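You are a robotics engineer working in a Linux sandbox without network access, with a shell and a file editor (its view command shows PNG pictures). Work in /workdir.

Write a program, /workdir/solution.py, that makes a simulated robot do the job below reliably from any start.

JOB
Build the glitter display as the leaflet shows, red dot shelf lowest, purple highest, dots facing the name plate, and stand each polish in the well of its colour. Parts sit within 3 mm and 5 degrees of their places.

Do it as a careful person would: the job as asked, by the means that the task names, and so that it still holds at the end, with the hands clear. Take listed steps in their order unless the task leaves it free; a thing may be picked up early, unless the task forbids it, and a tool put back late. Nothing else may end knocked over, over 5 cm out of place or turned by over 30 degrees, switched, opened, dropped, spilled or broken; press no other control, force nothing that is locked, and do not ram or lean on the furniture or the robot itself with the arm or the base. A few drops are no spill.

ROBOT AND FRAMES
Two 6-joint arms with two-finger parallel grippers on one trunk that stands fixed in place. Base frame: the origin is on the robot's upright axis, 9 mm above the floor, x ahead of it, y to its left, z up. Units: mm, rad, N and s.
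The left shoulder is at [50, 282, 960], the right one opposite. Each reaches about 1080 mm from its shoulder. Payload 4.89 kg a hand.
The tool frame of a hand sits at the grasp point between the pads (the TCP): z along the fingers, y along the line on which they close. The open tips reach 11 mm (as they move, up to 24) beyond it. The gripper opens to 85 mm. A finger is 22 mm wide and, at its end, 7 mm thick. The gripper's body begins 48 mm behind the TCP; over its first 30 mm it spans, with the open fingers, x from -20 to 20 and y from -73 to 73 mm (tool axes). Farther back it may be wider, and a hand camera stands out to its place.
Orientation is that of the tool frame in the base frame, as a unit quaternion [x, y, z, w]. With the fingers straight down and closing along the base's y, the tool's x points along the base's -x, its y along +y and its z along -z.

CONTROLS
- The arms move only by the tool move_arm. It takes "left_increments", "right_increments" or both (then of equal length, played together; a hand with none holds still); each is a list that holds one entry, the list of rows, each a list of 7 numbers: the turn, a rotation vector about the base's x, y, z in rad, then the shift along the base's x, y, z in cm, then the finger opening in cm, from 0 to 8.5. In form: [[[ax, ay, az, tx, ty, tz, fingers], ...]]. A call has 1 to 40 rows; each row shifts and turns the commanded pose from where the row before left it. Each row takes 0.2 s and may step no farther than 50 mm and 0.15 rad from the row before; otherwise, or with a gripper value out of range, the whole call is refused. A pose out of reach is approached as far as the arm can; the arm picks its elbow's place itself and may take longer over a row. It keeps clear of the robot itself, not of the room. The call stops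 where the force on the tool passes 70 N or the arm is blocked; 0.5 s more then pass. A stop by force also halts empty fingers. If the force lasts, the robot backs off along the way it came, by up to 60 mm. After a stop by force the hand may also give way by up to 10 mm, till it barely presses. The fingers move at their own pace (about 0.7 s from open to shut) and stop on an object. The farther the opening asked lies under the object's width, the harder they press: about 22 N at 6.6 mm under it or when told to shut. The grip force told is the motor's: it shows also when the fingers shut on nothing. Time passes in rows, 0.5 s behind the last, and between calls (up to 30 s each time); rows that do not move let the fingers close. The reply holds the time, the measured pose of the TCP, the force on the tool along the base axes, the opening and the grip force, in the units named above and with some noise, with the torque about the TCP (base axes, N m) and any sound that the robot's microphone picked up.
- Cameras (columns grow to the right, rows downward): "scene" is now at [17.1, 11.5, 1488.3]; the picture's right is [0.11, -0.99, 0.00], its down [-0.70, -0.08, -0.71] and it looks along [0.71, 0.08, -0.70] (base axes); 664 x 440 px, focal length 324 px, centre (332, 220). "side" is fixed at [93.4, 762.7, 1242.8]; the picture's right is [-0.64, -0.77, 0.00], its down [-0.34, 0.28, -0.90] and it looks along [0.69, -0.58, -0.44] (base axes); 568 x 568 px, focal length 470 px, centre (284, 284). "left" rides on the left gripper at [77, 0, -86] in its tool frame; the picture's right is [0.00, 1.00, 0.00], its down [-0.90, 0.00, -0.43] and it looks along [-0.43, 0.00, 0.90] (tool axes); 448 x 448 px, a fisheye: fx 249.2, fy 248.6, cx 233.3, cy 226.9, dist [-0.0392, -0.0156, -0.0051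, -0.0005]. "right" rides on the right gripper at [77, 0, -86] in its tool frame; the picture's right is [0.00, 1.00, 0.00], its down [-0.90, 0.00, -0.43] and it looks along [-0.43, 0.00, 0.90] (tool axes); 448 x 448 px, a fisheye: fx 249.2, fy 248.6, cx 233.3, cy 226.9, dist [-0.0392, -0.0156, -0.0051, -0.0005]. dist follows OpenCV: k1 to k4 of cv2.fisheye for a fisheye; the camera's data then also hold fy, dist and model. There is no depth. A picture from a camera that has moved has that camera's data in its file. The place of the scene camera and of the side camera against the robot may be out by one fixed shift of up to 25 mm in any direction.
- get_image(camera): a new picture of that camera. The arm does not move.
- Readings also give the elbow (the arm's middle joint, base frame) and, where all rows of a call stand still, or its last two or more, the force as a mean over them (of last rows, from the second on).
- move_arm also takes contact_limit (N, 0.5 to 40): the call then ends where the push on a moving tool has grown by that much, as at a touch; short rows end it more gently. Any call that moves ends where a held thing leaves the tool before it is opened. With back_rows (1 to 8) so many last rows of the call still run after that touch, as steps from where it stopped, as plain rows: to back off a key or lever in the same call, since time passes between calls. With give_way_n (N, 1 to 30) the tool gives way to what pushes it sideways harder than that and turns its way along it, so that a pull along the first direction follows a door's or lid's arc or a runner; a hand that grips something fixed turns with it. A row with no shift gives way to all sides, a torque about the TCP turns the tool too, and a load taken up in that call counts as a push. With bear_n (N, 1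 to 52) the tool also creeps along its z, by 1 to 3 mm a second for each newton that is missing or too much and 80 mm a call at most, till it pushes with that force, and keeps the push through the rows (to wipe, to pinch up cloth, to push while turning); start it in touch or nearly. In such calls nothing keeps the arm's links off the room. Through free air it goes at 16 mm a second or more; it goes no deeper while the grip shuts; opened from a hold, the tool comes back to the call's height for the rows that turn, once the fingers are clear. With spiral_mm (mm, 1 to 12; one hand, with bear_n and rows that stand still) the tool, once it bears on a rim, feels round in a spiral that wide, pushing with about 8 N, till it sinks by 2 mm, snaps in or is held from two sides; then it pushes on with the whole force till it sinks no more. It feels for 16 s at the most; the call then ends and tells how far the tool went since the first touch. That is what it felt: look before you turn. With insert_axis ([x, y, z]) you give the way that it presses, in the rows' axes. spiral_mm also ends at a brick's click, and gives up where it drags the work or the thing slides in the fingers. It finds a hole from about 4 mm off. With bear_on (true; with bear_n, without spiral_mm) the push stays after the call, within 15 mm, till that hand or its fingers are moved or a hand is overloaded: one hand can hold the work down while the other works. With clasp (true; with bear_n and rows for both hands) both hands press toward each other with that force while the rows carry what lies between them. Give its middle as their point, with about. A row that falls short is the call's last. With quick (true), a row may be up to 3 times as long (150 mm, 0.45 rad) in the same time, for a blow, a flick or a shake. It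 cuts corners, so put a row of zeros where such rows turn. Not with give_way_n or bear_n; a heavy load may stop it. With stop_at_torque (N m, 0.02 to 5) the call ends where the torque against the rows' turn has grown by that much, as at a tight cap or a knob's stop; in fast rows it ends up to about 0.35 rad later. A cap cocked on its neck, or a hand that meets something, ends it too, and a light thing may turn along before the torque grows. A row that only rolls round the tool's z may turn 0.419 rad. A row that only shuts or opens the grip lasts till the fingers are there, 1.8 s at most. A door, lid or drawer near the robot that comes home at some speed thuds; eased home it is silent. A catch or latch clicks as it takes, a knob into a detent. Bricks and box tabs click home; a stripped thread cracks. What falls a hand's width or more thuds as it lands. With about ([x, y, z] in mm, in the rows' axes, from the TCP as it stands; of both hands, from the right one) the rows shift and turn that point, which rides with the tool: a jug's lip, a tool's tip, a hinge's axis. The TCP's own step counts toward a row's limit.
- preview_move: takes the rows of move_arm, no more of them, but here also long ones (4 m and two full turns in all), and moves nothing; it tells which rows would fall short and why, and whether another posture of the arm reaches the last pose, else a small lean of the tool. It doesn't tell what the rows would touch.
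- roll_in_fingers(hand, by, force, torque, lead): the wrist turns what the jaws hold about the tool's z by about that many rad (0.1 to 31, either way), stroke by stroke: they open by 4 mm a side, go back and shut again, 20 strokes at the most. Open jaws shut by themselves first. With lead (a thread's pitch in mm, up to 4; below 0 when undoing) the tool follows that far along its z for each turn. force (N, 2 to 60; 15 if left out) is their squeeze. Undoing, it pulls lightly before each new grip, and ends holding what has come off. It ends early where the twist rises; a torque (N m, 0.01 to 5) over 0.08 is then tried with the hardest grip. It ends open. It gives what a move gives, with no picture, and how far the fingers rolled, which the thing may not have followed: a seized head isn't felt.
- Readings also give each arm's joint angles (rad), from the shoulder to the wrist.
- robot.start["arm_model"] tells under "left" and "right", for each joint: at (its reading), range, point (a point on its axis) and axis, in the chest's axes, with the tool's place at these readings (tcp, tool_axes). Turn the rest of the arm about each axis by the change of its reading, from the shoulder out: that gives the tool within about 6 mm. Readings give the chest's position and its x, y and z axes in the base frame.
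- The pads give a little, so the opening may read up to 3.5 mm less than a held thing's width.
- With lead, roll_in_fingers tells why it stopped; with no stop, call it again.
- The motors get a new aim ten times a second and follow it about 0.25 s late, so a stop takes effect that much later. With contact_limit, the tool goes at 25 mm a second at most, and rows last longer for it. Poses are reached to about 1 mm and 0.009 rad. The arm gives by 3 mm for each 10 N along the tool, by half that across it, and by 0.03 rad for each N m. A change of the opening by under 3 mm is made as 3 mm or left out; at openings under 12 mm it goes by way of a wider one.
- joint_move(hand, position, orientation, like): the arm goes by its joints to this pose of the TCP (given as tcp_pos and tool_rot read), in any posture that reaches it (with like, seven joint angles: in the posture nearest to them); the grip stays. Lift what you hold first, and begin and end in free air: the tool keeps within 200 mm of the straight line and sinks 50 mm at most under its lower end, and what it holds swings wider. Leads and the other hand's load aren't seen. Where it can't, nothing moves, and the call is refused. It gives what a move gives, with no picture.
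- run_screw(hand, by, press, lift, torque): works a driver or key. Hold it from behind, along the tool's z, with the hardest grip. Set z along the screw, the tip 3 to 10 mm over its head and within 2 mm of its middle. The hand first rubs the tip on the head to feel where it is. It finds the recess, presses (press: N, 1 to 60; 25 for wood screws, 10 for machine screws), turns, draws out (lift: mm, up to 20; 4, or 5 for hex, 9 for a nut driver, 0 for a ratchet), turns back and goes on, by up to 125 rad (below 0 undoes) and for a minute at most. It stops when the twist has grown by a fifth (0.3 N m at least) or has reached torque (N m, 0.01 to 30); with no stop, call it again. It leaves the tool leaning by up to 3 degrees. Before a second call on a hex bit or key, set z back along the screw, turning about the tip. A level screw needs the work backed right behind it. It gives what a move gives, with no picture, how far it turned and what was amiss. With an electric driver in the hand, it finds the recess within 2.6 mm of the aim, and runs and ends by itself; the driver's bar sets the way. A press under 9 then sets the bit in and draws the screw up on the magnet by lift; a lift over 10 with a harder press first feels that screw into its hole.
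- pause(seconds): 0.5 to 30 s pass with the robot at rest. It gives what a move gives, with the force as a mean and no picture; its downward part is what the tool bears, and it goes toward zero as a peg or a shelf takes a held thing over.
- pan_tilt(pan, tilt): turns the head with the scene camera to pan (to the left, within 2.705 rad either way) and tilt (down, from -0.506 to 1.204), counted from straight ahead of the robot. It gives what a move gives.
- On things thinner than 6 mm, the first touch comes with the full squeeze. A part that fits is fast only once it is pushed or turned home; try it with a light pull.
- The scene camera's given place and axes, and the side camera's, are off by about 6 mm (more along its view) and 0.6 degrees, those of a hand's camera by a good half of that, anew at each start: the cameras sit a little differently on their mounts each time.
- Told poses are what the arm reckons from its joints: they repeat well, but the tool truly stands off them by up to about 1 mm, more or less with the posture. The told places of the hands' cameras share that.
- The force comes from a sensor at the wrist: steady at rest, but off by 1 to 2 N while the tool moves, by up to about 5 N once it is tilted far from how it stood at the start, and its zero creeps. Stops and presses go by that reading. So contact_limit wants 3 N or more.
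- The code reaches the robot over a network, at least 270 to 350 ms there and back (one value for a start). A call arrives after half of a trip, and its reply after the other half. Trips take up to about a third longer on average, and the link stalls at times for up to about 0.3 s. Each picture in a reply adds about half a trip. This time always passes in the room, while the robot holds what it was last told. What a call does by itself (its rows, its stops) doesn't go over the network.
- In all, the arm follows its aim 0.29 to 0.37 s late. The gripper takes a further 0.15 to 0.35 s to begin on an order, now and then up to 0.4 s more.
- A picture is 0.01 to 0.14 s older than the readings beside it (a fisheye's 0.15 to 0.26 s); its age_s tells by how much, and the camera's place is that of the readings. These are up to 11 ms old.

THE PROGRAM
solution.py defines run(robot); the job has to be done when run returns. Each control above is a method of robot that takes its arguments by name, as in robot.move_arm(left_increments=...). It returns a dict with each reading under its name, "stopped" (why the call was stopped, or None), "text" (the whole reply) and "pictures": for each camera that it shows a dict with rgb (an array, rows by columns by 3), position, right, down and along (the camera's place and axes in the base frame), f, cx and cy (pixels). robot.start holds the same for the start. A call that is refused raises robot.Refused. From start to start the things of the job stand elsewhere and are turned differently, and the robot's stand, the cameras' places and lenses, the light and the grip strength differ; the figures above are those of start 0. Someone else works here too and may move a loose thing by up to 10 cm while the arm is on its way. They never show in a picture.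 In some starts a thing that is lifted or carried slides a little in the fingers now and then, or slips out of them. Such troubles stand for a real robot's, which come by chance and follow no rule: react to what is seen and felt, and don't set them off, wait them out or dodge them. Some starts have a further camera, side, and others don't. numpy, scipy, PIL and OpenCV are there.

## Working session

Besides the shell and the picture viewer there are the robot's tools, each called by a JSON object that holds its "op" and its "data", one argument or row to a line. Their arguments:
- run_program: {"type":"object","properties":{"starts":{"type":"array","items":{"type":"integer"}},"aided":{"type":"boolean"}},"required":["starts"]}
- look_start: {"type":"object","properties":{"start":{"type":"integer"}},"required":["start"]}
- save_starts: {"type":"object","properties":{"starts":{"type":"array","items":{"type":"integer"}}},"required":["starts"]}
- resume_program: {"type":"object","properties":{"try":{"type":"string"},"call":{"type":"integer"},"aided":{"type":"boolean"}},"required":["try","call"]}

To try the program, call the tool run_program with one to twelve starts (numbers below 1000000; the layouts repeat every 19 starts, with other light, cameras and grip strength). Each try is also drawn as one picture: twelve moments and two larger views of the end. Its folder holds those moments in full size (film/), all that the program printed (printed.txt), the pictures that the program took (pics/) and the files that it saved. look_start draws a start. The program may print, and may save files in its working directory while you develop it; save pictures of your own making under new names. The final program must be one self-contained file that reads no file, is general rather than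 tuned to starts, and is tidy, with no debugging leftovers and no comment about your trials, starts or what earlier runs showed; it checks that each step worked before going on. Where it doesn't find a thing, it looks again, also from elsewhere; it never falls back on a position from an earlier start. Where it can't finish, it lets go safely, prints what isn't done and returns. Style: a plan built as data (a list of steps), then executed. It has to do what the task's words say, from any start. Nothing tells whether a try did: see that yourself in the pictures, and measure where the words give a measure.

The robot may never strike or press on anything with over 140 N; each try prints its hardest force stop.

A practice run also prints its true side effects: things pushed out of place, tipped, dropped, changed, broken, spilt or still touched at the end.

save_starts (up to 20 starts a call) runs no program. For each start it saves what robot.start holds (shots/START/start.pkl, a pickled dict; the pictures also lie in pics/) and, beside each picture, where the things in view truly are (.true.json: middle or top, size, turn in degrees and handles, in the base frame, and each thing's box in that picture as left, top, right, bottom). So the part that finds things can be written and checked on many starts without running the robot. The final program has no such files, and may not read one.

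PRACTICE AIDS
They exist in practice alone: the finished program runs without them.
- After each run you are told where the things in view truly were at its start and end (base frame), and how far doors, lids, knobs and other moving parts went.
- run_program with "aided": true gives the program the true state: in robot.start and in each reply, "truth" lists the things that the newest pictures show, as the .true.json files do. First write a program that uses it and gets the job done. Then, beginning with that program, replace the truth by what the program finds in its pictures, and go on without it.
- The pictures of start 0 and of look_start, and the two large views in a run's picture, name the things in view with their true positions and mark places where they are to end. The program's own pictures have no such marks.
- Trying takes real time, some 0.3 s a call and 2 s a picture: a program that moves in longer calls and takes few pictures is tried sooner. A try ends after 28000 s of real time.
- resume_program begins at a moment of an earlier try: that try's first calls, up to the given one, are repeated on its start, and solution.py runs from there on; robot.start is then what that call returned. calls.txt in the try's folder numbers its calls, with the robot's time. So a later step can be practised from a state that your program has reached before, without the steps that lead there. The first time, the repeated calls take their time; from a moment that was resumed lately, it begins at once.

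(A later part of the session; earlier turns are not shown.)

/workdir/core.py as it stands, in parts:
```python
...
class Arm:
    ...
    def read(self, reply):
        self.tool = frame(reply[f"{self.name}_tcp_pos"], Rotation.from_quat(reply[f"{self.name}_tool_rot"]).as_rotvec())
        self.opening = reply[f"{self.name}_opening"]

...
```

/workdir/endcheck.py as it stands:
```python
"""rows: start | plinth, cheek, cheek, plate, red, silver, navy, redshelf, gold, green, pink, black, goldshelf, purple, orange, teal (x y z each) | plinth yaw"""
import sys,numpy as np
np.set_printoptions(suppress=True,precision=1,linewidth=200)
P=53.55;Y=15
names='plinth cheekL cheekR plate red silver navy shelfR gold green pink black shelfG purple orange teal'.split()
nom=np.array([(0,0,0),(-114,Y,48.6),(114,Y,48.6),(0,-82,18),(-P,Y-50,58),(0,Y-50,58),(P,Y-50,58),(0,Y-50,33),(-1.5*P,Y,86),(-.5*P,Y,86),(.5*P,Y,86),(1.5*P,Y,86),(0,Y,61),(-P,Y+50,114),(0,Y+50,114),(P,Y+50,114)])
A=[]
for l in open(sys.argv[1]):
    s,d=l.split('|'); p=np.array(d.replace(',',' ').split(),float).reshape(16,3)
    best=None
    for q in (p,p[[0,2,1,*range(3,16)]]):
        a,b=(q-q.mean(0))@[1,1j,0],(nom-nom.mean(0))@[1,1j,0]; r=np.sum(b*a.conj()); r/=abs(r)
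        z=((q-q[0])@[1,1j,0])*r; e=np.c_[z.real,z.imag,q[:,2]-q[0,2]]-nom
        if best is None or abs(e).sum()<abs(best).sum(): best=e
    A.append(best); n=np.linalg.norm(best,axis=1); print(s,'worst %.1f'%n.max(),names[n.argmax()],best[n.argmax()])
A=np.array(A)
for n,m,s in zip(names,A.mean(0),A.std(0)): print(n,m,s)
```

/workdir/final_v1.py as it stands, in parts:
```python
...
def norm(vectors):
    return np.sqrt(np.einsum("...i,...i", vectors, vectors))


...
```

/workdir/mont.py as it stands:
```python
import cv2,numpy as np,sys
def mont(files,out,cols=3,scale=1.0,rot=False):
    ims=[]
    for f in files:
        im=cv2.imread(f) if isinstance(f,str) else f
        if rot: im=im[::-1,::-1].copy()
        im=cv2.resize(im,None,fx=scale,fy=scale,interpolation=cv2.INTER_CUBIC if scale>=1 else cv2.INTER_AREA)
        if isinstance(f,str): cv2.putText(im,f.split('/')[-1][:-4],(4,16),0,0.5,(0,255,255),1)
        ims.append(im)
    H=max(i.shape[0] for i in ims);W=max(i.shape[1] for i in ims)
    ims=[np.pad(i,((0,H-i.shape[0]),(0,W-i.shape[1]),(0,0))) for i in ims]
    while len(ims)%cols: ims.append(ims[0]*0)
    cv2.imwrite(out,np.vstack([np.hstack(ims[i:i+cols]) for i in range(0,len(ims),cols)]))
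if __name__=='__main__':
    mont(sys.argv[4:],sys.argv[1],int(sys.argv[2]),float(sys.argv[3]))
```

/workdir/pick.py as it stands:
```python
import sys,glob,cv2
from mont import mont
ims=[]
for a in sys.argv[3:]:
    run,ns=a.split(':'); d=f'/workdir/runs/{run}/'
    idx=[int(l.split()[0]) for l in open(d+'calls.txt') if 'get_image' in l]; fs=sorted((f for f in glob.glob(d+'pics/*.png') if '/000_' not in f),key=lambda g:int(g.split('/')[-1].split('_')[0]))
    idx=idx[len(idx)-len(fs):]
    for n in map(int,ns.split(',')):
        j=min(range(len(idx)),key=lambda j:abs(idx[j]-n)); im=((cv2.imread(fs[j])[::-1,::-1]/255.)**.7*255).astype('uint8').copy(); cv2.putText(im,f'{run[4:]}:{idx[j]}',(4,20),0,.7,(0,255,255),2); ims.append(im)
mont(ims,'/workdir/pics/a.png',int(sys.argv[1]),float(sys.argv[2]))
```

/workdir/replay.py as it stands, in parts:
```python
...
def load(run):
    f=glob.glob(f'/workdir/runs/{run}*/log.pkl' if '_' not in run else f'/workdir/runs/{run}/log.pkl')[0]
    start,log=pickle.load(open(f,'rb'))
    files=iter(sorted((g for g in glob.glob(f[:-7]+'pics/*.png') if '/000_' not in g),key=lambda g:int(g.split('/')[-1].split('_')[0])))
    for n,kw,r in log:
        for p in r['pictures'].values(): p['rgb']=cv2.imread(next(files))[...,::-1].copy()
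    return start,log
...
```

{"op": "run_program", "data": {
  "starts": [76,77,78,79,80,81,82,83,84,85]
}}

```text
start 76: the program ran to its end; ended at 928 s after 342 calls; force stops 0; side effects: none; picture: runs/016_start76/film.png
truly, at the start (base frame, mm): display plinth middle [855.0, 116.0, 756.0], turned -90.0 degrees; stepped cheek middle [926.0, -87.0, 791.0], turned -97.0 degrees; stepped cheek middle [918.0, -143.0, 791.0], turned -86.0 degrees; name plate middle [673.0, 201.0, 760.0], turned 124.0 degrees; ruby red glitter nail polish middle [1018.0, -205.0, 772.0], turned 0.0 degrees; frost silver glitter nail polish middle [820.0, -200.0, 772.0], turned 138.0 degrees; deep navy glitter nail polish middle [816.0, -322.0, 772.0], turned -52.0 degrees; red dot shelf middle [921.0, 380.0, 753.0], turned -178.0 degrees; old gold glitter nail polish middle [753.0, -325.0, 772.0], turned -86.0 degrees; fern green glitter nail polish middle [773.0, -83.0, 772.0], turned 140.0 degrees; rose pink glitter nail polish middle [1041.0, 29.0, 772.0], turned -2.0 degrees; coal black glitter nail polish middle [648.0, -376.0, 772.0], turned -31.0 degrees; gold dot shelf middle [844.0, 299.0, 753.0], turned -1.0 degrees; grape purple glitter nail polish middle [1066.0, -288.0, 772.0], turned -56.0 degrees; blaze orange glitter nail polish middle [939.0, -270.0, 772.0], turned 73.0 degrees; lagoon teal glitter nail polish middle [665.0, -244.0, 772.0], turned -19.0 degrees
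truly, at the end (base frame, mm): display plinth middle [855.0, 116.0, 756.0], turned -90.0 degrees; stepped cheek middle [871.0, 229.0, 805.0], turned -90.0 degrees; stepped cheek middle [869.0, 1.0, 805.0], turned -90.0 degrees; name plate middle [773.0, 115.0, 774.0], turned 90.0 degrees; ruby red glitter nail polish middle [822.0, 168.0, 814.0], turned 14.0 degrees; frost silver glitter nail polish middle [822.0, 116.0, 814.0], turned 169.0 degrees; deep navy glitter nail polish middle [821.0, 62.0, 814.0], turned -21.0 degrees; red dot shelf middle [821.0, 116.0, 789.0], turned -90.0 degrees; old gold glitter nail polish middle [872.0, 196.0, 842.0], turned -41.0 degrees; fern green glitter nail polish middle [870.0, 141.0, 842.0], turned 155.0 degrees; rose pink glitter nail polish middle [870.0, 89.0, 842.0], turned -122.0 degrees; coal black glitter nail polish middle [870.0, 35.0, 842.0], turned -2.0 degrees; gold dot shelf middle [870.0, 115.0, 817.0], turned -91.0 degrees; grape purple glitter nail polish middle [921.0, 169.0, 870.0], turned -41.0 degrees; blaze orange glitter nail polish middle [919.0, 116.0, 870.0], turned 103.0 degrees; lagoon teal glitter nail polish middle [920.0, 61.0, 870.0], turned 11.0 degrees
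The display is built.

start 77: the program ran to its end; ended at 1023 s after 364 calls; force stops 0; side effects: none; picture: runs/016_start77/film.png
truly, at the start (base frame, mm): display plinth middle [889.0, 143.0, 757.0], turned 91.0 degrees; stepped cheek middle [865.0, -30.0, 791.0], turned -86.0 degrees; stepped cheek middle [872.0, -81.0, 791.0], turned -93.0 degrees; name plate middle [658.0, 221.0, 761.0], turned -106.0 degrees; ruby red glitter nail polish middle [731.0, 34.0, 773.0], turned 32.0 degrees; frost silver glitter nail polish middle [1002.0, -132.0, 773.0], turned 27.0 degrees; deep navy glitter nail polish middle [708.0, 114.0, 773.0], turned -140.0 degrees; red dot shelf middle [733.0, 440.0, 754.0], turned 3.0 degrees; old gold glitter nail polish middle [1014.0, -213.0, 773.0], turned -88.0 degrees; fern green glitter nail polish middle [661.0, -44.0, 773.0], turned 130.0 degrees; rose pink glitter nail polish middle [746.0, -139.0, 773.0], turned -164.0 degrees; coal black glitter nail polish middle [1004.0, -286.0, 773.0], turned 133.0 degrees; gold dot shelf middle [767.0, 332.0, 754.0], turned -4.0 degrees; grape purple glitter nail polish middle [665.0, -195.0, 773.0], turned 44.0 degrees; blaze orange glitter nail polish middle [801.0, -303.0, 773.0], turned 132.0 degrees; lagoon teal glitter nail polish middle [830.0, -182.0, 773.0], turned -19.0 degrees
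truly, at the end (base frame, mm): display plinth middle [889.0, 143.0, 757.0], turned 91.0 degrees; stepped cheek middle [872.0, 257.0, 805.0], turned 91.0 degrees; stepped cheek middle [876.0, 29.0, 805.0], turned 91.0 degrees; name plate middle [970.0, 145.0, 775.0], turned -89.0 degrees; ruby red glitter nail polish middle [926.0, 91.0, 815.0], turned -132.0 degrees; frost silver glitter nail polish middle [924.0, 144.0, 815.0], turned -107.0 degrees; deep navy glitter nail polish middle [924.0, 198.0, 815.0], turned 71.0 degrees; red dot shelf middle [924.0, 144.0, 790.0], turned 91.0 degrees; old gold glitter nail polish middle [875.0, 63.0, 843.0], turned -12.0 degrees; fern green glitter nail polish middle [875.0, 117.0, 843.0], turned 147.0 degrees; rose pink glitter nail polish middle [875.0, 170.0, 843.0], turned -148.0 degrees; coal black glitter nail polish middle [873.0, 223.0, 843.0], turned 165.0 degrees; gold dot shelf middle [874.0, 143.0, 818.0], turned 91.0 degrees; grape purple glitter nail polish middle [825.0, 88.0, 871.0], turned 60.0 degrees; blaze orange glitter nail polish middle [825.0, 142.0, 871.0], turned 164.0 degrees; lagoon teal glitter nail polish middle [824.0, 195.0, 871.0], turned -2.0 degrees
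The display is built.

start 78: the program ran to its end; ended at 1008 s after 394 calls; force stops 0; side effects: none; picture: runs/016_start78/film.png
truly, at the start (base frame, mm): display plinth middle [833.0, 8.0, 747.0], turned -95.0 degrees; stepped cheek middle [857.0, -172.0, 781.0], turned -99.0 degrees; stepped cheek middle [835.0, -218.0, 781.0], turned -88.0 degrees; name plate middle [658.0, 5.0, 751.0], turned 48.0 degrees; ruby red glitter nail polish middle [830.0, -463.0, 763.0], turned -177.0 degrees; frost silver glitter nail polish middle [901.0, -299.0, 763.0], turned -120.0 degrees; deep navy glitter nail polish middle [994.0, -227.0, 763.0], turned -72.0 degrees; red dot shelf middle [843.0, 291.0, 744.0], turned -5.0 degrees; old gold glitter nail polish middle [980.0, -150.0, 763.0], turned -57.0 degrees; fern green glitter nail polish middle [700.0, -306.0, 763.0], turned -6.0 degrees; rose pink glitter nail polish middle [957.0, -410.0, 763.0], turned -56.0 degrees; coal black glitter nail polish middle [641.0, -272.0, 763.0], turned -13.0 degrees; gold dot shelf middle [764.0, 220.0, 744.0], turned 173.0 degrees; grape purple glitter nail polish middle [752.0, -348.0, 763.0], turned -166.0 degrees; blaze orange glitter nail polish middle [698.0, -251.0, 763.0], turned -175.0 degrees; lagoon teal glitter nail polish middle [663.0, -162.0, 763.0], turned 129.0 degrees
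truly, at the end (base frame, mm): display plinth middle [832.0, 9.0, 747.0], turned -96.0 degrees; stepped cheek middle [837.0, -106.0, 795.0], turned -95.0 degrees; stepped cheek middle [858.0, 121.0, 795.0], turned -95.0 degrees; name plate middle [751.0, 17.0, 765.0], turned 84.0 degrees; ruby red glitter nail polish middle [804.0, 65.0, 805.0], turned -137.0 degrees; frost silver glitter nail polish middle [799.0, 13.0, 805.0], turned -96.0 degrees; deep navy glitter nail polish middle [794.0, -41.0, 805.0], turned -47.0 degrees; red dot shelf middle [798.0, 13.0, 780.0], turned -95.0 degrees; old gold glitter nail polish middle [855.0, 87.0, 833.0], turned -48.0 degrees; fern green glitter nail polish middle [850.0, 34.0, 833.0], turned 19.0 degrees; rose pink glitter nail polish middle [845.0, -18.0, 833.0], turned -17.0 degrees; coal black glitter nail polish middle [840.0, -72.0, 833.0], turned -3.0 degrees; gold dot shelf middle [848.0, 8.0, 808.0], turned -95.0 degrees; grape purple glitter nail polish middle [902.0, 57.0, 861.0], turned -141.0 degrees; blaze orange glitter nail polish middle [897.0, 3.0, 861.0], turned -151.0 degrees; lagoon teal glitter nail polish middle [893.0, -51.0, 861.0], turned 138.0 degrees
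Trying to seat the red dot shelf: the fingers met something on their way down
Trying to seat the red dot shelf: the red dot shelf is not where it was
Trying to seat the red dot shelf: it would not go into its seat
The display is built.

start 79: the program ran to its end; ended at 885 s after 339 calls; force stops 0; side effects: none; picture: runs/016_start79/film.png
truly, at the start (base frame, mm): display plinth middle [900.0, 114.0, 744.0], turned -95.0 degrees; stepped cheek middle [885.0, -74.0, 778.0], turned -96.0 degrees; stepped cheek middle [887.0, -111.0, 778.0], turned -94.0 degrees; name plate middle [1031.0, -42.0, 748.0], turned 90.0 degrees; ruby red glitter nail polish middle [694.0, -350.0, 760.0], turned -51.0 degrees; frost silver glitter nail polish middle [750.0, -255.0, 760.0], turned 105.0 degrees; deep navy glitter nail polish middle [861.0, -343.0, 760.0], turned -29.0 degrees; red dot shelf middle [928.0, 407.0, 741.0], turned 1.0 degrees; old gold glitter nail polish middle [815.0, -200.0, 760.0], turned -60.0 degrees; fern green glitter nail polish middle [752.0, -120.0, 760.0], turned 75.0 degrees; rose pink glitter nail polish middle [898.0, -164.0, 760.0], turned -174.0 degrees; coal black glitter nail polish middle [686.0, -287.0, 760.0], turned 88.0 degrees; gold dot shelf middle [924.0, 323.0, 741.0], turned -2.0 degrees; grape purple glitter nail polish middle [674.0, -55.0, 760.0], turned 73.0 degrees; blaze orange glitter nail polish middle [916.0, -235.0, 760.0], turned -178.0 degrees; lagoon teal glitter nail polish middle [1017.0, -168.0, 760.0], turned 113.0 degrees
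truly, at the end (base frame, mm): display plinth middle [860.0, 115.0, 744.0], turned -95.0 degrees; stepped cheek middle [865.0, 0.0, 792.0], turned -95.0 degrees; stepped cheek middle [885.0, 226.0, 792.0], turned -95.0 degrees; name plate middle [778.0, 122.0, 762.0], turned 85.0 degrees; ruby red glitter nail polish middle [832.0, 171.0, 802.0], turned -12.0 degrees; frost silver glitter nail polish middle [827.0, 118.0, 802.0], turned 130.0 degrees; deep navy glitter nail polish middle [821.0, 64.0, 802.0], turned -4.0 degrees; red dot shelf middle [826.0, 118.0, 777.0], turned -95.0 degrees; old gold glitter nail polish middle [884.0, 192.0, 830.0], turned -36.0 degrees; fern green glitter nail polish middle [878.0, 139.0, 830.0], turned 101.0 degrees; rose pink glitter nail polish middle [872.0, 87.0, 830.0], turned -164.0 degrees; coal black glitter nail polish middle [868.0, 33.0, 830.0], turned 113.0 degrees; gold dot shelf middle [875.0, 113.0, 805.0], turned -95.0 degrees; grape purple glitter nail polish middle [931.0, 162.0, 858.0], turned 98.0 degrees; blaze orange glitter nail polish middle [926.0, 108.0, 858.0], turned -154.0 degrees; lagoon teal glitter nail polish middle [920.0, 55.0, 858.0], turned 138.0 degrees
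The display is built.

start 80: the program ran to its end; ended at 1000 s after 379 calls; force stops 0; side effects: none; picture: runs/016_start80/film.png
truly, at the start (base frame, mm): display plinth middle [881.0, 50.0, 759.0], turned 171.0 degrees; stepped cheek middle [900.0, -123.0, 794.0], turned -117.0 degrees; stepped cheek middle [913.0, -194.0, 794.0], turned -100.0 degrees; name plate middle [701.0, 75.0, 763.0], turned -95.0 degrees; ruby red glitter nail polish middle [676.0, -110.0, 775.0], turned -27.0 degrees; frost silver glitter nail polish middle [788.0, -257.0, 775.0], turned -60.0 degrees; deep navy glitter nail polish middle [679.0, -356.0, 775.0], turned -61.0 degrees; red dot shelf middle [874.0, 322.0, 756.0], turned -6.0 degrees; old gold glitter nail polish middle [922.0, -453.0, 775.0], turned 34.0 degrees; fern green glitter nail polish middle [733.0, -122.0, 775.0], turned 174.0 degrees; rose pink glitter nail polish middle [646.0, -235.0, 775.0], turned -160.0 degrees; coal black glitter nail polish middle [725.0, -201.0, 775.0], turned 2.0 degrees; gold dot shelf middle [941.0, 221.0, 756.0], turned 4.0 degrees; grape purple glitter nail polish middle [854.0, -305.0, 775.0], turned -47.0 degrees; blaze orange glitter nail polish middle [917.0, -326.0, 775.0], turned -47.0 degrees; lagoon teal glitter nail polish middle [1036.0, -400.0, 775.0], turned -104.0 degrees
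truly, at the end (base frame, mm): display plinth middle [881.0, 50.0, 759.0], turned 171.0 degrees; stepped cheek middle [766.0, 52.0, 808.0], turned 171.0 degrees; stepped cheek middle [992.0, 18.0, 808.0], turned 171.0 degrees; name plate middle [893.0, 131.0, 777.0], turned -9.0 degrees; ruby red glitter nail polish middle [940.0, 75.0, 817.0], turned -51.0 degrees; frost silver glitter nail polish middle [888.0, 85.0, 817.0], turned -84.0 degrees; deep navy glitter nail polish middle [834.0, 91.0, 817.0], turned -178.0 degrees; red dot shelf middle [887.0, 84.0, 792.0], turned 171.0 degrees; old gold glitter nail polish middle [959.0, 23.0, 845.0], turned 101.0 degrees; fern green glitter nail polish middle [906.0, 32.0, 845.0], turned 150.0 degrees; rose pink glitter nail polish middle [853.0, 39.0, 845.0], turned 176.0 degrees; coal black glitter nail polish middle [799.0, 46.0, 845.0], turned 9.0 degrees; gold dot shelf middle [879.0, 35.0, 820.0], turned 171.0 degrees; grape purple glitter nail polish middle [925.0, -22.0, 873.0], turned -25.0 degrees; blaze orange glitter nail polish middle [872.0, -14.0, 873.0], turned -25.0 degrees; lagoon teal glitter nail polish middle [819.0, -7.0, 873.0], turned -82.0 degrees
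Trying to seat the red dot shelf: it does not sit in the fingers as it should
The display is built.

start 81: the program ran to its end; ended at 985 s after 367 calls; force stops 0; side effects: none; picture: runs/016_start81/film.png
truly, at the start (base frame, mm): display plinth middle [906.0, 175.0, 758.0], turned -176.0 degrees; stepped cheek middle [837.0, -48.0, 792.0], turned -94.0 degrees; stepped cheek middle [896.0, -100.0, 792.0], turned -90.0 degrees; name plate middle [814.0, -264.0, 762.0], turned 72.0 degrees; ruby red glitter nail polish middle [634.0, -130.0, 774.0], turned 154.0 degrees; frost silver glitter nail polish middle [1021.0, -139.0, 774.0], turned -91.0 degrees; deep navy glitter nail polish middle [754.0, -236.0, 774.0], turned -148.0 degrees; red dot shelf middle [887.0, 421.0, 755.0], turned -4.0 degrees; old gold glitter nail polish middle [871.0, -257.0, 774.0], turned 158.0 degrees; fern green glitter nail polish middle [898.0, -178.0, 774.0], turned -171.0 degrees; rose pink glitter nail polish middle [834.0, 2.0, 774.0], turned 66.0 degrees; coal black glitter nail polish middle [653.0, -36.0, 774.0], turned 70.0 degrees; gold dot shelf middle [879.0, 344.0, 755.0], turned -1.0 degrees; grape purple glitter nail polish middle [814.0, -375.0, 774.0], turned -110.0 degrees; blaze orange glitter nail polish middle [697.0, 159.0, 774.0], turned -124.0 degrees; lagoon teal glitter nail polish middle [922.0, -340.0, 774.0], turned -7.0 degrees
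truly, at the end (base frame, mm): display plinth middle [906.0, 175.0, 758.0], turned -176.0 degrees; stepped cheek middle [794.0, 151.0, 806.0], turned -176.0 degrees; stepped cheek middle [1021.0, 167.0, 806.0], turned -176.0 degrees; name plate middle [900.0, 256.0, 776.0], turned 4.0 degrees; ruby red glitter nail polish middle [957.0, 211.0, 816.0], turned 143.0 degrees; frost silver glitter nail polish middle [904.0, 207.0, 816.0], turned -117.0 degrees; deep navy glitter nail polish middle [850.0, 205.0, 816.0], turned -143.0 degrees; red dot shelf middle [905.0, 208.0, 791.0], turned -176.0 degrees; old gold glitter nail polish middle [988.0, 164.0, 844.0], turned 132.0 degrees; fern green glitter nail polish middle [935.0, 161.0, 844.0], turned 147.0 degrees; rose pink glitter nail polish middle [882.0, 157.0, 844.0], turned 25.0 degrees; coal black glitter nail polish middle [827.0, 152.0, 844.0], turned 89.0 degrees; gold dot shelf middle [907.0, 159.0, 819.0], turned -176.0 degrees; grape purple glitter nail polish middle [964.0, 113.0, 872.0], turned 148.0 degrees; blaze orange glitter nail polish middle [912.0, 110.0, 872.0], turned -120.0 degrees; lagoon teal glitter nail polish middle [858.0, 107.0, 872.0], turned 28.0 degrees
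The display is built.

start 82: the program ran to its end; ended at 946 s after 344 calls; force stops 0; side effects: none; picture: runs/016_start82/film.png
truly, at the start (base frame, mm): display plinth middle [836.0, 39.0, 756.0], turned -92.0 degrees; stepped cheek middle [903.0, -133.0, 790.0], turned -97.0 degrees; stepped cheek middle [860.0, -234.0, 790.0], turned -79.0 degrees; name plate middle [625.0, 89.0, 760.0], turned -119.0 degrees; ruby red glitter nail polish middle [685.0, -286.0, 772.0], turned 145.0 degrees; frost silver glitter nail polish middle [619.0, -406.0, 772.0], turned -23.0 degrees; deep navy glitter nail polish middle [689.0, -110.0, 772.0], turned -37.0 degrees; red dot shelf middle [892.0, 508.0, 753.0], turned -178.0 degrees; old gold glitter nail polish middle [932.0, -336.0, 772.0], turned -15.0 degrees; fern green glitter nail polish middle [1019.0, -156.0, 772.0], turned -7.0 degrees; rose pink glitter nail polish middle [637.0, -173.0, 772.0], turned 88.0 degrees; coal black glitter nail polish middle [913.0, -430.0, 772.0], turned -91.0 degrees; gold dot shelf middle [799.0, 243.0, 753.0], turned 175.0 degrees; grape purple glitter nail polish middle [751.0, -224.0, 772.0], turned -84.0 degrees; blaze orange glitter nail polish middle [1048.0, -352.0, 772.0], turned -96.0 degrees; lagoon teal glitter nail polish middle [791.0, -318.0, 772.0], turned -75.0 degrees
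truly, at the end (base frame, mm): display plinth middle [836.0, 39.0, 756.0], turned -92.0 degrees; stepped cheek middle [848.0, -75.0, 804.0], turned -92.0 degrees; stepped cheek middle [854.0, 153.0, 804.0], turned -92.0 degrees; name plate middle [754.0, 42.0, 774.0], turned -92.0 degrees; ruby red glitter nail polish middle [804.0, 94.0, 814.0], turned 175.0 degrees; frost silver glitter nail polish middle [802.0, 40.0, 814.0], turned 21.0 degrees; deep navy glitter nail polish middle [800.0, -13.0, 814.0], turned -23.0 degrees; red dot shelf middle [801.0, 41.0, 789.0], turned -92.0 degrees; old gold glitter nail polish middle [853.0, 120.0, 842.0], turned 13.0 degrees; fern green glitter nail polish middle [851.0, 66.0, 842.0], turned 7.0 degrees; rose pink glitter nail polish middle [850.0, 13.0, 842.0], turned 101.0 degrees; coal black glitter nail polish middle [849.0, -41.0, 842.0], turned -63.0 degrees; gold dot shelf middle [851.0, 39.0, 817.0], turned -92.0 degrees; grape purple glitter nail polish middle [903.0, 90.0, 870.0], turned -70.0 degrees; blaze orange glitter nail polish middle [901.0, 38.0, 870.0], turned -82.0 degrees; lagoon teal glitter nail polish middle [899.0, -16.0, 870.0], turned -47.0 degrees
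Trying to seat the gold dot shelf: the fingers did not get hold of it
The display is built.

start 83: the program ran to its end; ended at 1001 s after 366 calls; force stops 0; side effects: none; picture: runs/016_start83/film.png
truly, at the start (base frame, mm): display plinth middle [802.0, 205.0, 758.0], turned -82.0 degrees; stepped cheek middle [889.0, 22.0, 793.0], turned -78.0 degrees; stepped cheek middle [850.0, -82.0, 793.0], turned -75.0 degrees; name plate middle [627.0, 148.0, 762.0], turned 84.0 degrees; ruby red glitter nail polish middle [923.0, -180.0, 774.0], turned -12.0 degrees; frost silver glitter nail polish middle [741.0, -135.0, 774.0], turned -94.0 degrees; deep navy glitter nail polish middle [721.0, -250.0, 774.0], turned -51.0 degrees; red dot shelf middle [710.0, 481.0, 755.0], turned 10.0 degrees; old gold glitter nail polish middle [1043.0, -116.0, 774.0], turned 33.0 degrees; fern green glitter nail polish middle [925.0, -298.0, 774.0], turned 83.0 degrees; rose pink glitter nail polish middle [1007.0, -31.0, 774.0], turned -76.0 degrees; coal black glitter nail polish middle [733.0, -70.0, 774.0], turned -177.0 degrees; gold dot shelf middle [837.0, 420.0, 755.0], turned -175.0 degrees; grape purple glitter nail polish middle [756.0, 6.0, 774.0], turned 41.0 degrees; blaze orange glitter nail polish middle [674.0, -138.0, 774.0], turned 156.0 degrees; lagoon teal glitter nail polish middle [812.0, -238.0, 774.0], turned -32.0 degrees
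truly, at the end (base frame, mm): display plinth middle [802.0, 205.0, 758.0], turned -82.0 degrees; stepped cheek middle [801.0, 320.0, 807.0], turned -82.0 degrees; stepped cheek middle [832.0, 94.0, 807.0], turned -82.0 degrees; name plate middle [720.0, 193.0, 776.0], turned 98.0 degrees; ruby red glitter nail polish middle [760.0, 253.0, 816.0], turned 26.0 degrees; frost silver glitter nail polish middle [768.0, 199.0, 816.0], turned -71.0 degrees; deep navy glitter nail polish middle [776.0, 147.0, 816.0], turned -13.0 degrees; red dot shelf middle [767.0, 199.0, 791.0], turned -82.0 degrees; old gold glitter nail polish middle [807.0, 287.0, 844.0], turned 56.0 degrees; fern green glitter nail polish middle [813.0, 233.0, 844.0], turned 121.0 degrees; rose pink glitter nail polish middle [821.0, 180.0, 844.0], turned -68.0 degrees; coal black glitter nail polish middle [828.0, 126.0, 844.0], turned -154.0 degrees; gold dot shelf middle [817.0, 207.0, 819.0], turned -82.0 degrees; grape purple glitter nail polish middle [859.0, 266.0, 872.0], turned 49.0 degrees; blaze orange glitter nail polish middle [867.0, 213.0, 872.0], turned 178.0 degrees; lagoon teal glitter nail polish middle [874.0, 160.0, 872.0], turned 6.0 degrees
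Trying to seat the gold dot shelf: the fingers met something on their way down
Trying to seat the gold dot shelf: the gold dot shelf is not where it was
Trying to seat the purple dot shelf: it slipped out of the fingers
The display is built.

start 84: the program ran to its end; ended at 899 s after 323 calls; force stops 0; side effects: none; picture: runs/016_start84/film.png
truly, at the start (base frame, mm): display plinth middle [903.0, 158.0, 758.0], turned -84.0 degrees; stepped cheek middle [900.0, -26.0, 793.0], turned -88.0 degrees; stepped cheek middle [879.0, -73.0, 793.0], turned -84.0 degrees; name plate middle [721.0, 258.0, 762.0], turned 71.0 degrees; ruby red glitter nail polish middle [687.0, -237.0, 774.0], turned 147.0 degrees; frost silver glitter nail polish middle [719.0, -173.0, 774.0], turned -49.0 degrees; deep navy glitter nail polish middle [1045.0, -297.0, 774.0], turned -108.0 degrees; red dot shelf middle [876.0, 440.0, 755.0], turned -1.0 degrees; old gold glitter nail polish middle [1067.0, -83.0, 774.0], turned -11.0 degrees; fern green glitter nail polish middle [717.0, 107.0, 774.0], turned -159.0 degrees; rose pink glitter nail polish middle [784.0, -172.0, 774.0], turned 6.0 degrees; coal black glitter nail polish middle [801.0, -241.0, 774.0], turned -143.0 degrees; gold dot shelf middle [888.0, 368.0, 755.0], turned -2.0 degrees; grape purple glitter nail polish middle [867.0, -201.0, 774.0], turned -11.0 degrees; blaze orange glitter nail polish middle [710.0, -23.0, 774.0], turned -18.0 degrees; lagoon teal glitter nail polish middle [931.0, -237.0, 774.0], turned -165.0 degrees
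truly, at the end (base frame, mm): display plinth middle [903.0, 158.0, 758.0], turned -84.0 degrees; stepped cheek middle [930.0, 46.0, 807.0], turned -84.0 degrees; stepped cheek middle [905.0, 272.0, 807.0], turned -84.0 degrees; name plate middle [821.0, 149.0, 776.0], turned -83.0 degrees; ruby red glitter nail polish middle [863.0, 207.0, 816.0], turned -176.0 degrees; frost silver glitter nail polish middle [869.0, 154.0, 816.0], turned -28.0 degrees; deep navy glitter nail polish middle [874.0, 101.0, 816.0], turned -87.0 degrees; red dot shelf middle [868.0, 154.0, 791.0], turned -84.0 degrees; old gold glitter nail polish middle [910.0, 239.0, 844.0], turned -5.0 degrees; fern green glitter nail polish middle [914.0, 186.0, 844.0], turned -152.0 degrees; rose pink glitter nail polish middle [920.0, 133.0, 844.0], turned 28.0 degrees; coal black glitter nail polish middle [927.0, 79.0, 844.0], turned -122.0 degrees; gold dot shelf middle [917.0, 159.0, 819.0], turned -84.0 degrees; grape purple glitter nail polish middle [961.0, 218.0, 872.0], turned 11.0 degrees; blaze orange glitter nail polish middle [967.0, 165.0, 872.0], turned 3.0 degrees; lagoon teal glitter nail polish middle [973.0, 111.0, 872.0], turned 141.0 degrees
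The display is built.

start 85: the program ran to its end; ended at 957 s after 348 calls; force stops 0; side effects: none; picture: runs/016_start85/film.png
truly, at the start (base frame, mm): display plinth middle [812.0, 211.0, 758.0], turned -85.0 degrees; stepped cheek middle [875.0, 42.0, 793.0], turned -79.0 degrees; stepped cheek middle [855.0, -25.0, 793.0], turned -79.0 degrees; name plate middle [659.0, 130.0, 762.0], turned 123.0 degrees; ruby red glitter nail polish middle [994.0, -243.0, 774.0], turned 151.0 degrees; frost silver glitter nail polish middle [587.0, 142.0, 774.0], turned -85.0 degrees; deep navy glitter nail polish middle [890.0, -121.0, 774.0], turned 175.0 degrees; red dot shelf middle [772.0, 491.0, 755.0], turned 5.0 degrees; old gold glitter nail polish middle [819.0, -119.0, 774.0], turned 42.0 degrees; fern green glitter nail polish middle [647.0, -130.0, 774.0], turned 70.0 degrees; rose pink glitter nail polish middle [750.0, -246.0, 774.0], turned -58.0 degrees; coal black glitter nail polish middle [713.0, 14.0, 774.0], turned 69.0 degrees; gold dot shelf middle [809.0, 417.0, 755.0], turned -172.0 degrees; grape purple glitter nail polish middle [858.0, -212.0, 774.0], turned -30.0 degrees; blaze orange glitter nail polish middle [978.0, 149.0, 774.0], turned 163.0 degrees; lagoon teal glitter nail polish middle [639.0, -33.0, 774.0], turned -26.0 degrees
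truly, at the end (base frame, mm): display plinth middle [812.0, 211.0, 758.0], turned -85.0 degrees; stepped cheek middle [838.0, 99.0, 807.0], turned -84.0 degrees; stepped cheek middle [816.0, 326.0, 807.0], turned -85.0 degrees; name plate middle [730.0, 203.0, 776.0], turned 95.0 degrees; ruby red glitter nail polish middle [773.0, 260.0, 816.0], turned -173.0 degrees; frost silver glitter nail polish middle [778.0, 208.0, 816.0], turned -78.0 degrees; deep navy glitter nail polish middle [784.0, 154.0, 816.0], turned -165.0 degrees; red dot shelf middle [778.0, 208.0, 791.0], turned -85.0 degrees; old gold glitter nail polish middle [821.0, 293.0, 844.0], turned 77.0 degrees; fern green glitter nail polish middle [825.0, 238.0, 844.0], turned 90.0 degrees; rose pink glitter nail polish middle [831.0, 185.0, 844.0], turned -22.0 degrees; coal black glitter nail polish middle [835.0, 130.0, 844.0], turned 74.0 degrees; gold dot shelf middle [827.0, 213.0, 819.0], turned -84.0 degrees; grape purple glitter nail polish middle [872.0, 270.0, 872.0], turned 6.0 degrees; blaze orange glitter nail polish middle [877.0, 217.0, 872.0], turned 94.0 degrees; lagoon teal glitter nail polish middle [883.0, 164.0, 872.0], turned -5.0 degrees
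Trying to seat the purple dot shelf: it slipped out of the fingers
The display is built.
```

```bash
cd /workdir && cat > end016.txt <<'E'
76|855 116 756 871 229 805 869 1 805 773 115 774 822 168 814 822 116 814 821 62 814 821 116 789 872 196 842 870 141 842 870 89 842 870 35 842 870 115 817 921 169 870 919 116 870 920 61 870
77|889 143 757 872 257 805 876 29 805 970 145 775 926 91 815 924 144 815 924 198 815 924 144 790 875 63 843 875 117 843 875 170 843 873 223 843 874 143 818 825 88 871 825 142 871 824 195 871
78|832 9 747 837 -106 795 858 121 795 751 17 765 804 65 805 799 13 805 794 -41 805 798 13 780 855 87 833 850 34 833 845 -18 833 840 -72 833 848 8 808 902 57 861 897 3 861 893 -51 861
79|860 115 744 865 0 792 885 226 792 778 122 762 832 171 802 827 118 802 821 64 802 826 118 777 884 192 830 878 139 830 872 87 830 868 33 830 875 113 805 931 162 858 926 108 858 920 55 858
80|881 50 759 766 52 808 992 18 808 893 131 777 940 75 817 888 85 817 834 91 817 887 84 792 959 23 845 906 32 845 853 39 845 799 46 845 879 35 820 925 -22 873 872 -14 873 819 -7 873
81|906 175 758 794 151 806 1021 167 806 900 256 776 957 211 816 904 207 816 850 205 816 905 208 791 988 164 844 935 161 844 882 157 844 827 152 844 907 159 819 964 113 872 912 110 872 858 107 872
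82|836 39 756 848 -75 804 854 153 804 754 42 774 804 94 814 802 40 814 800 -13 814 801 41 789 853 120 842 851 66 842 850 13 842 849 -41 842 851 39 817 903 90 870 901 38 870 899 -16 870
83|802 205 758 801 320 807 832 94 807 720 193 776 760 253 816 768 199 816 776 147 816 767 199 791 807 287 844 813 233 844 821 180 844 828 126 844 817 207 819 859 266 872 867 213 872 874 160 872
84|903 158 758 930 46 807 905 272 807 821 149 776 863 207 816 869 154 816 874 101 816 868 154 791 910 239 844 914 186 844 920 133 844 927 79 844 917 159 819 961 218 872 967 165 872 973 111 872
85|812 211 758 838 99 807 816 326 807 730 203 776 773 260 816 778 208 816 784 154 816 778 208 791 821 293 844 825 238 844 831 185 844 835 130 844 827 213 819 872 270 872 877 217 872 883 164 872
E
python3 endcheck.py end016.txt
cat > endpics.py <<'E'
"""The closing look at the display in each start of a run, from the side of the name plate."""
import sys,glob,json,cv2,numpy as np
from mont import mont
ims=[]
for l in open(f'end{sys.argv[1]}.txt'):
    s,d=l.split('|'); p=np.array(d.split(),float).reshape(16,3); c=p[0]+(0,0,55); front=(p[3]-p[0])*(1,1,0); front/=np.linalg.norm(front)
    fs=sorted((f for f in glob.glob(f'runs/{sys.argv[1]}_start{s}/pics/*.png') if '/000_' not in f),key=lambda g:int(g.split('/')[-1].split('_')[0]))[-4:]
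    J=[json.load(open(f[:-3]+'json')) for f in fs]; k=int(np.argmax([(np.array(j['position'])-c)@front for j in J])); j=J[k]; eye=np.array(j['position'])
    a=(c-eye)/np.linalg.norm(c-eye); r=np.cross((0,0,1),front); r-=a*(r@a); r/=np.linalg.norm(r); dn=np.cross(a,r)
    u,v=np.meshgrid(np.linspace(-160,160,320),np.linspace(-140,130,270)); P=(c+u[...,None]*r+v[...,None]*dn-eye)@np.array([j['right'],j['down'],j['along']]).T
    rho=np.hypot(P[...,0],P[...,1]); th=np.arctan2(rho,P[...,2]); g=th*np.polyval([*j['dist'][::-1],1],th**2)/rho
    im=cv2.remap(cv2.imread(fs[k]),np.float32(j['cx']+j['f']*g*P[...,0]),np.float32(j['cy']+j['fy']*g*P[...,1]),cv2.INTER_CUBIC); im=((im/255.)**.65*255).astype('uint8'); cv2.putText(im,s,(4,20),0,.7,(0,0,255),2); ims.append(im)
mont(ims,'pics/a.png',5,1.0)
E
python3 endpics.py 016
```

```text
76 worst 2.4 red [1.8 1.7 0. ]
77 worst 1.6 pink [ 0.5 -1.5  0. ]
78 worst 2.0 silver [-0.9  1.8  0. ]
79 worst 2.1 gold [1.4 1.6 0. ]
80 worst 2.0 red [-1.1  1.6  0. ]
81 worst 3.0 silver [-0.3  2.9  0. ]
82 worst 1.5 red [-0.5  1.4  0. ]
83 worst 1.5 black [ 1.5 -0.   0. ]
84 worst 1.2 cheekL [ 0.9 -0.7  0.4]
85 worst 2.5 black [2.5 0.2 0. ]
plinth [0. 0. 0.] [0. 0. 0.]
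cheekL [ 0.2  0.  -0.1] [0.6 0.5 0.5]
cheekR [ 0.1  0.2 -0.1] [0.4 0.5 0.5]
plate [0.3 0.  0. ] [0.6 0.6 0. ]
red [0.4 1.1 0. ] [0.8 1.  0. ]
silver [-0.1  1.1  0. ] [0.8 1.  0. ]
navy [0.2 0.9 0. ] [0.6 0.8 0. ]
shelfR [-0.2  0.5  0. ] [0.7 0.7 0. ]
gold [-0.   0.9  0. ] [0.7 0.7 0. ]
green [ 0.3 -0.1  0. ] [0.9 0.7 0. ]
pink [-0.3  0.1  0. ] [0.8 0.8 0. ]
black [0.5 0.6 0. ] [0.9 0.7 0. ]
shelfG [0.1 0.2 0. ] [0.5 0.5 0. ]
purple [0.1 0.3 0. ] [0.5 0.6 0. ]
orange [-0.1 -0.   0. ] [0.7 0.7 0. ]
teal [0.1 0.2 0. ] [0.6 0.7 0. ]
```

View /workdir/pics/a.png

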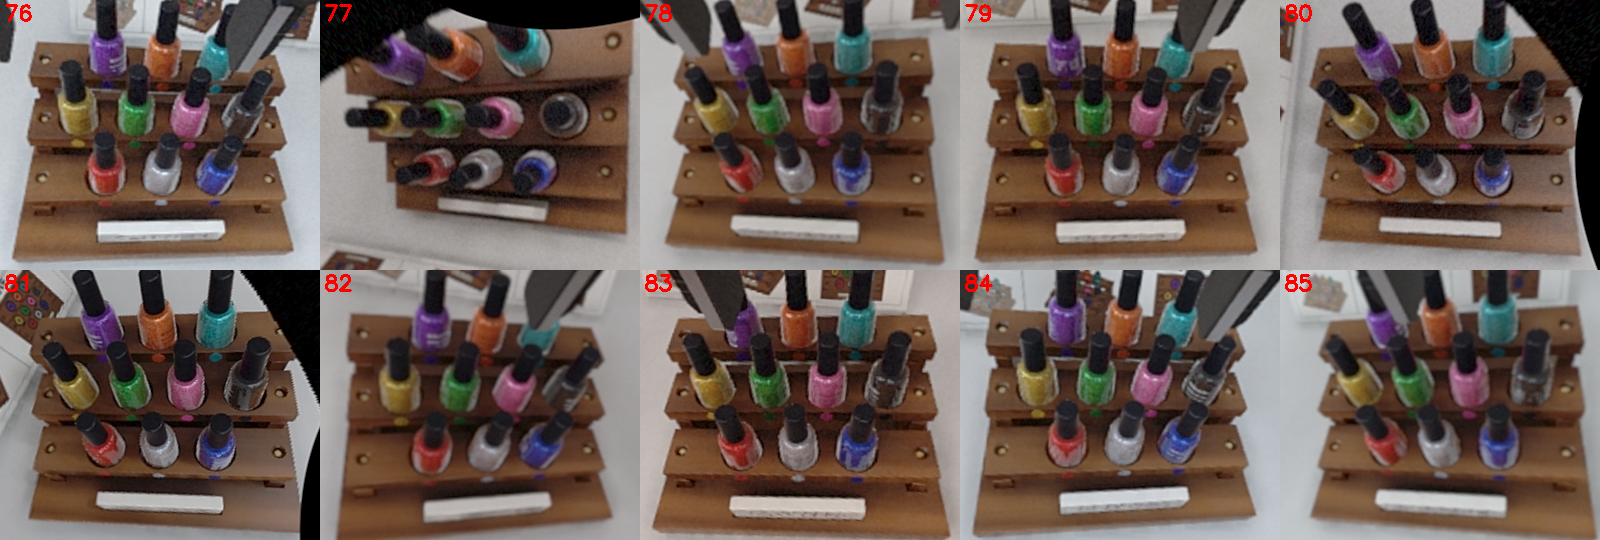

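```bash
cd /workdir && cat > drift.py <<'E'
import glob,pickle,re,numpy as np,collections
np.set_printoptions(suppress=True,precision=2,linewidth=200)
D=collections.defaultdict(list)
for d in sorted(glob.glob('runs/01[013]_*')):
    try: st,log=pickle.load(open(d+'/log.pkl','rb'))
    except Exception: continue
    notes=open(d+'/notes.txt').read()
    if 'is built' not in notes: continue
    def rel(i,key):
        T=log[i-1][2]['truth']; a=[t for t in T if key in t['name']]; b=[t for t in T if 'plinth' in t['name']]
        if a and b: return (np.subtract(a[0]['centre'],b[0]['centre'])@[1,1j,0])*np.exp(-1j*np.radians(b[0]['yaw']))
    last=[i+1 for i,c in enumerate(log) if c[0]=='get_image'][-1]
    for n,key,y in [('red polish','red glitter',-35),('silver polish','silver gl',-35),('navy polish','navy gl',-35),('red dot shelf','red dot',-35),('gold dot shelf','gold dot',15),('green polish','green gl',15),('pink polish','pink gl',15),('orange polish','orange gl',65)]:
        m=re.findall(rf'(\d+) seated {n}',notes)
        if m:
            a,b=rel(int(m[0]),key),rel(last,key)
            if a is not None and b is not None and abs(a-b)<6: D[n].append((a.imag-y,b.imag-y,abs(a-b)>0.5))
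for n,v in D.items(): print(n,len(v),'placed, end, share moved',np.mean(v,0),np.std(v,0)[:2])
E
python3 drift.py; grep -h "MOVE name plate.*final True" runs/01[45]_*/notes.txt | cut -d' ' -f5-16 | tr '\n' '|'
```

```text
red polish 16 placed, end, share moved [0.17 0.67 0.38] [1.03 1.16]
silver polish 16 placed, end, share moved [0.06 0.63 0.5 ] [1.05 1.01]
navy polish 16 placed, end, share moved [0.42 0.99 0.44] [0.71 0.98]
red dot shelf 16 placed, end, share moved [-0.49  0.21  0.62] [0.47 0.73]
gold dot shelf 16 placed, end, share moved [-0.07  0.05  0.19] [0.79 0.73]
green polish 16 placed, end, share moved [-0.05 -0.    0.19] [0.93 0.83]
pink polish 16 placed, end, share moved [0.42 0.4  0.12] [0.77 0.78]
orange polish 16 placed, end, share moved [0.08 0.07 0.06] [0.75 0.75]
left lean 0 roll 0.8>1.3 at [-26.8 -0.0 27.0] cost 8.9 final|left lean 48 roll -0.8>-1.5 at [50.0 0.0 31.5] cost 11.6 final|right lean 0 roll -0.4>-1.0 at [26.8 0.0 27.0] cost 8.8 final|right lean 48 roll 2.0>2.0 at [-50.0 -0.0 31.5] cost 20.0 final|left lean 0 roll 1.4>-0.0 at [26.8 -0.0 27.0] cost 8.8 final|right lean 48 roll 1.6>-2.7 at [-50.0 0.0 31.5] cost 12.6 final|right lean 0 roll -0.5>-1.1 at [26.7 0.0 27.0] cost 8.8 final|left lean 0 roll 1.4>1.3 at [-26.8 0.0 27.0] cost 9.0 final|left lean 0 roll -1.2>1.2 at [26.7 -0.0 27.0] cost 8.9 final|left lean 0 roll 0.7>1.3 at [-26.7 0.0 27.0] cost 8.9 final|left lean 0 roll 1.0>-0.2 at [26.7 -0.0 27.0] cost 7.8 final|left lean 0 roll -1.3>-0.0 at [-26.7 -0.0 27.0] cost 8.8 final|right lean 0 roll -1.3>0.3 at [-26.8 -0.0 27.0] cost 7.8 final|right lean 0 roll 1.3>-1.4 at [-26.8 -0.0 27.0] cost 8.0 final|right lean 0 roll 0.2>-1.2 at [-26.8 -0.0 27.0] cost 7.8 final|left lean 0 roll -1.1>-0.4 at [26.7 0.0 27.0] cost 7.8 final|left lean 0 roll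 1.3>0.2 at [26.7 -0.0 27.0] cost 9.6 final|left lean 0 roll 1.1>-0.3 at [-26.7 -0.0 27.0] cost 8.1 final|left lean 0 roll 1.1>0.1 at [26.7 -0.0 27.0] cost 7.8 final|
```

```bash
cd /workdir && python3 - <<'E'
import glob,pickle,re,numpy as np
from scipy.spatial.transform import Rotation as R
for d in sorted(glob.glob('runs/01[013]_*')):
    try: st,log=pickle.load(open(d+'/log.pkl','rb'))
    except Exception: continue
    notes=open(d+'/notes.txt').read()
    if 'is built' not in notes: continue
    i=int(re.findall(r'(\d+) insert name plate',notes)[-1]); mv=re.findall(r'MOVE name plate \w+ lean (\d+).*?at \[(\S+)',notes)[-1]
    j=next(k for k in range(i,len(log)) if log[k][0]=='get_image'); T0,T1=log[i-2][2]['truth'],log[j][2]['truth']
    pl=[t for t in T1 if 'plinth' in t['name']][0]; r=np.exp(-1j*np.radians(pl['yaw']))
    def mvd(key):
        a,b=([t for t in T if key in t['name']] for T in (T0,T1))
        return f"{((np.subtract(b[0]['centre'],a[0]['centre'])@[1,1j,0])*r).imag:.1f}" if a and b else '-'
    out=[]
    for k in range(i-1,j):
        c=log[k]; h='left' if 'left_increments' in c[1] else 'right'
        if c[2][h+'_opening']>30 or len(out)>3: break
        out.append(f"op{c[2][h+'_opening']} Fy{((np.array(c[2][h+'_ft_force'])@[1,1j,0])*r).imag:.1f} y{((np.subtract(c[2][h+'_tcp_pos'],pl['centre'])@[1,1j,0])*r).imag:.1f}")
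    print(d[5:8],d[14:],mv,[mvd(k) for k in('plinth','red dot','silver')],' | '.join(out))
E
```

```text
011 21 ('0', '-26.7') ['0.0', '1.0', '2.0'] op12.0 Fy0.9 y-80.5 | op12.0 Fy-0.1 y-81.8 | op15.5 Fy-0.1 y-81.8 | op16.0 Fy-0.2 y-81.6
011 22 ('48', '-50.0') ['0.0', '0.1', '0.0'] op12.0 Fy1.9 y-82.6 | op12.0 Fy1.3 y-83.1 | op16.1 Fy1.6 y-83.1 | op16.1 Fy1.3 y-83.0
011 24 ('54', '-50.0') ['0.0', '2.0', '1.0'] op11.9 Fy3.9 y-82.4 | op15.8 Fy3.3 y-81.4 | op15.8 Fy4.0 y-81.6
011 25 ('0', '26.7') ['0.0', '1.0', '1.0'] op11.9 Fy0.1 y-81.7 | op11.9 Fy-0.2 y-81.8 | op15.8 Fy-0.0 y-81.7 | op15.8 Fy0.1 y-81.7
011 28 ('0', '-26.8') ['0.0', '0.0', '1.1'] op12.0 Fy0.4 y-82.2 | op12.0 Fy0.4 y-83.1 | op16.0 Fy-0.1 y-83.2 | op16.0 Fy0.1 y-83.0
011 30 ('0', '-26.7') ['0.0', '0.0', '0.0'] op11.9 Fy0.8 y-83.2 | op11.9 Fy0.8 y-82.9 | op15.9 Fy0.7 y-82.8 | op15.7 Fy0.9 y-82.8
011 35 ('0', '26.8') ['-0.0', '-0.0', '1.8'] op12.1 Fy-1.0 y-82.5 | op16.0 Fy-1.6 y-82.5 | op16.0 Fy-0.9 y-81.2
011 38 ('0', '-26.8') ['0.0', '0.0', '1.0'] op12.1 Fy0.1 y-79.3 | op12.1 Fy-0.5 y-81.1 | op16.0 Fy-0.1 y-81.1 | op16.0 Fy-0.3 y-80.8
011 50 ('0', '-26.8') ['0.0', '0.0', '1.0'] op12.0 Fy-0.2 y-82.5 | op12.0 Fy-0.3 y-82.2 | op15.6 Fy-0.4 y-82.2 | op15.6 Fy0.2 y-82.4
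013 40 ('0', '-26.8') ['0.0', '1.0', '1.0'] op12.2 Fy-0.6 y-81.1 | op16.0 Fy-0.9 y-81.1 | op16.0 Fy-0.2 y-81.1
013 44 ('0', '-26.7') ['0.0', '0.0', '0.0'] op12.2 Fy-0.3 y-82.0 | op16.0 Fy0.4 y-82.0 | op15.7 Fy0.2 y-81.8
013 47 ('0', '26.8') ['0.0', '0.0', '0.0'] op12.0 Fy0.4 y-82.4 | op16.0 Fy-0.1 y-82.4 | op16.0 Fy0.8 y-82.7
013 49 ('48', '-50.0') ['0.0', '0.0', '0.2'] op12.0 Fy1.7 y-79.5 | op12.0 Fy1.4 y-80.9 | op16.0 Fy1.7 y-80.9 | op16.0 Fy1.7 y-80.9
013 54 ('0', '-26.7') ['-0.0', '0.9', '-0.0'] op12.0 Fy0.3 y-82.1 | op12.0 Fy0.2 y-81.8 | op16.1 Fy0.8 y-81.7 | op16.1 Fy-0.1 y-79.9
013 55 ('0', '-26.8') ['0.0', '-0.1', '0.0'] op12.0 Fy-1.0 y-81.8 | op12.0 Fy5.8 y-82.9 | op16.1 Fy-0.1 y-82.8 | op16.1 Fy-0.2 y-85.9
013 56 ('0', '-26.8') ['-0.0', '-0.0', '-0.0'] op12.0 Fy0.4 y-82.4 | op16.0 Fy0.6 y-82.4 | op16.0 Fy0.1 y-82.2
```

```bash
cd /workdir && grep -n -E "bear_n|spiral" runs/016_start78/calls.txt | cut -c1-160; sed -n '113,127p' runs/016_start78/calls.txt | cut -c1-200; for s in 76 77 78 79 80 81 82 83 84 85; do echo -n "$s: $(grep -c spiral runs/016_start$s/calls.txt) "; done
```

```text
113 303.3 s move_arm
114 303.6 s get_image
115 307.0 s move_arm
116 307.3 s get_image
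117 310.6 s move_arm
118 310.9 s get_image
119 314.3 s move_arm
120 314.6 s get_image
121 321.5 s move_arm
122 321.8 s get_image
123 325.1 s move_arm
124 325.4 s get_image
125 327.4 s move_arm
126 332.1 s move_arm
127 334.4 s move_arm
76: 0 77: 0 78: 0 79: 0 80: 0 81: 0 82: 0 83: 0 84: 0 85: 0 
```

```bash
cd /workdir && sed -n '128,146p' runs/016_start78/calls.txt | tr '\n' '|'; echo; python3 - <<'E'
L=[l.split() for l in open('/workdir/runs/016_start78/calls.txt')]
print([l[0] for l in L[126:175] if l[-1]=='get_image'])
E
python3 pick.py 3 1 016_start78:128,130,135
```

```text
128 334.7 s get_image|129 341.4 s move_arm|130 341.7 s get_image|131 346.0 s move_arm|132 347.7 s move_arm|133 349.4 s move_arm|134 350.9 s move_arm|135 353.4 s move_arm|136 353.7 s get_image|137 356.9 s move_arm|138 357.2 s get_image|139 367.9 s move_arm|140 368.1 s get_image|141 371.4 s move_arm|142 371.6 s get_image|143 373.7 s move_arm|144 378.5 s move_arm|145 380.8 s move_arm|146 381.1 s get_image|
['128', '130', '136', '138', '140', '142', '146', '148', '155', '157', '159', '161', '165', '172', '174']
```

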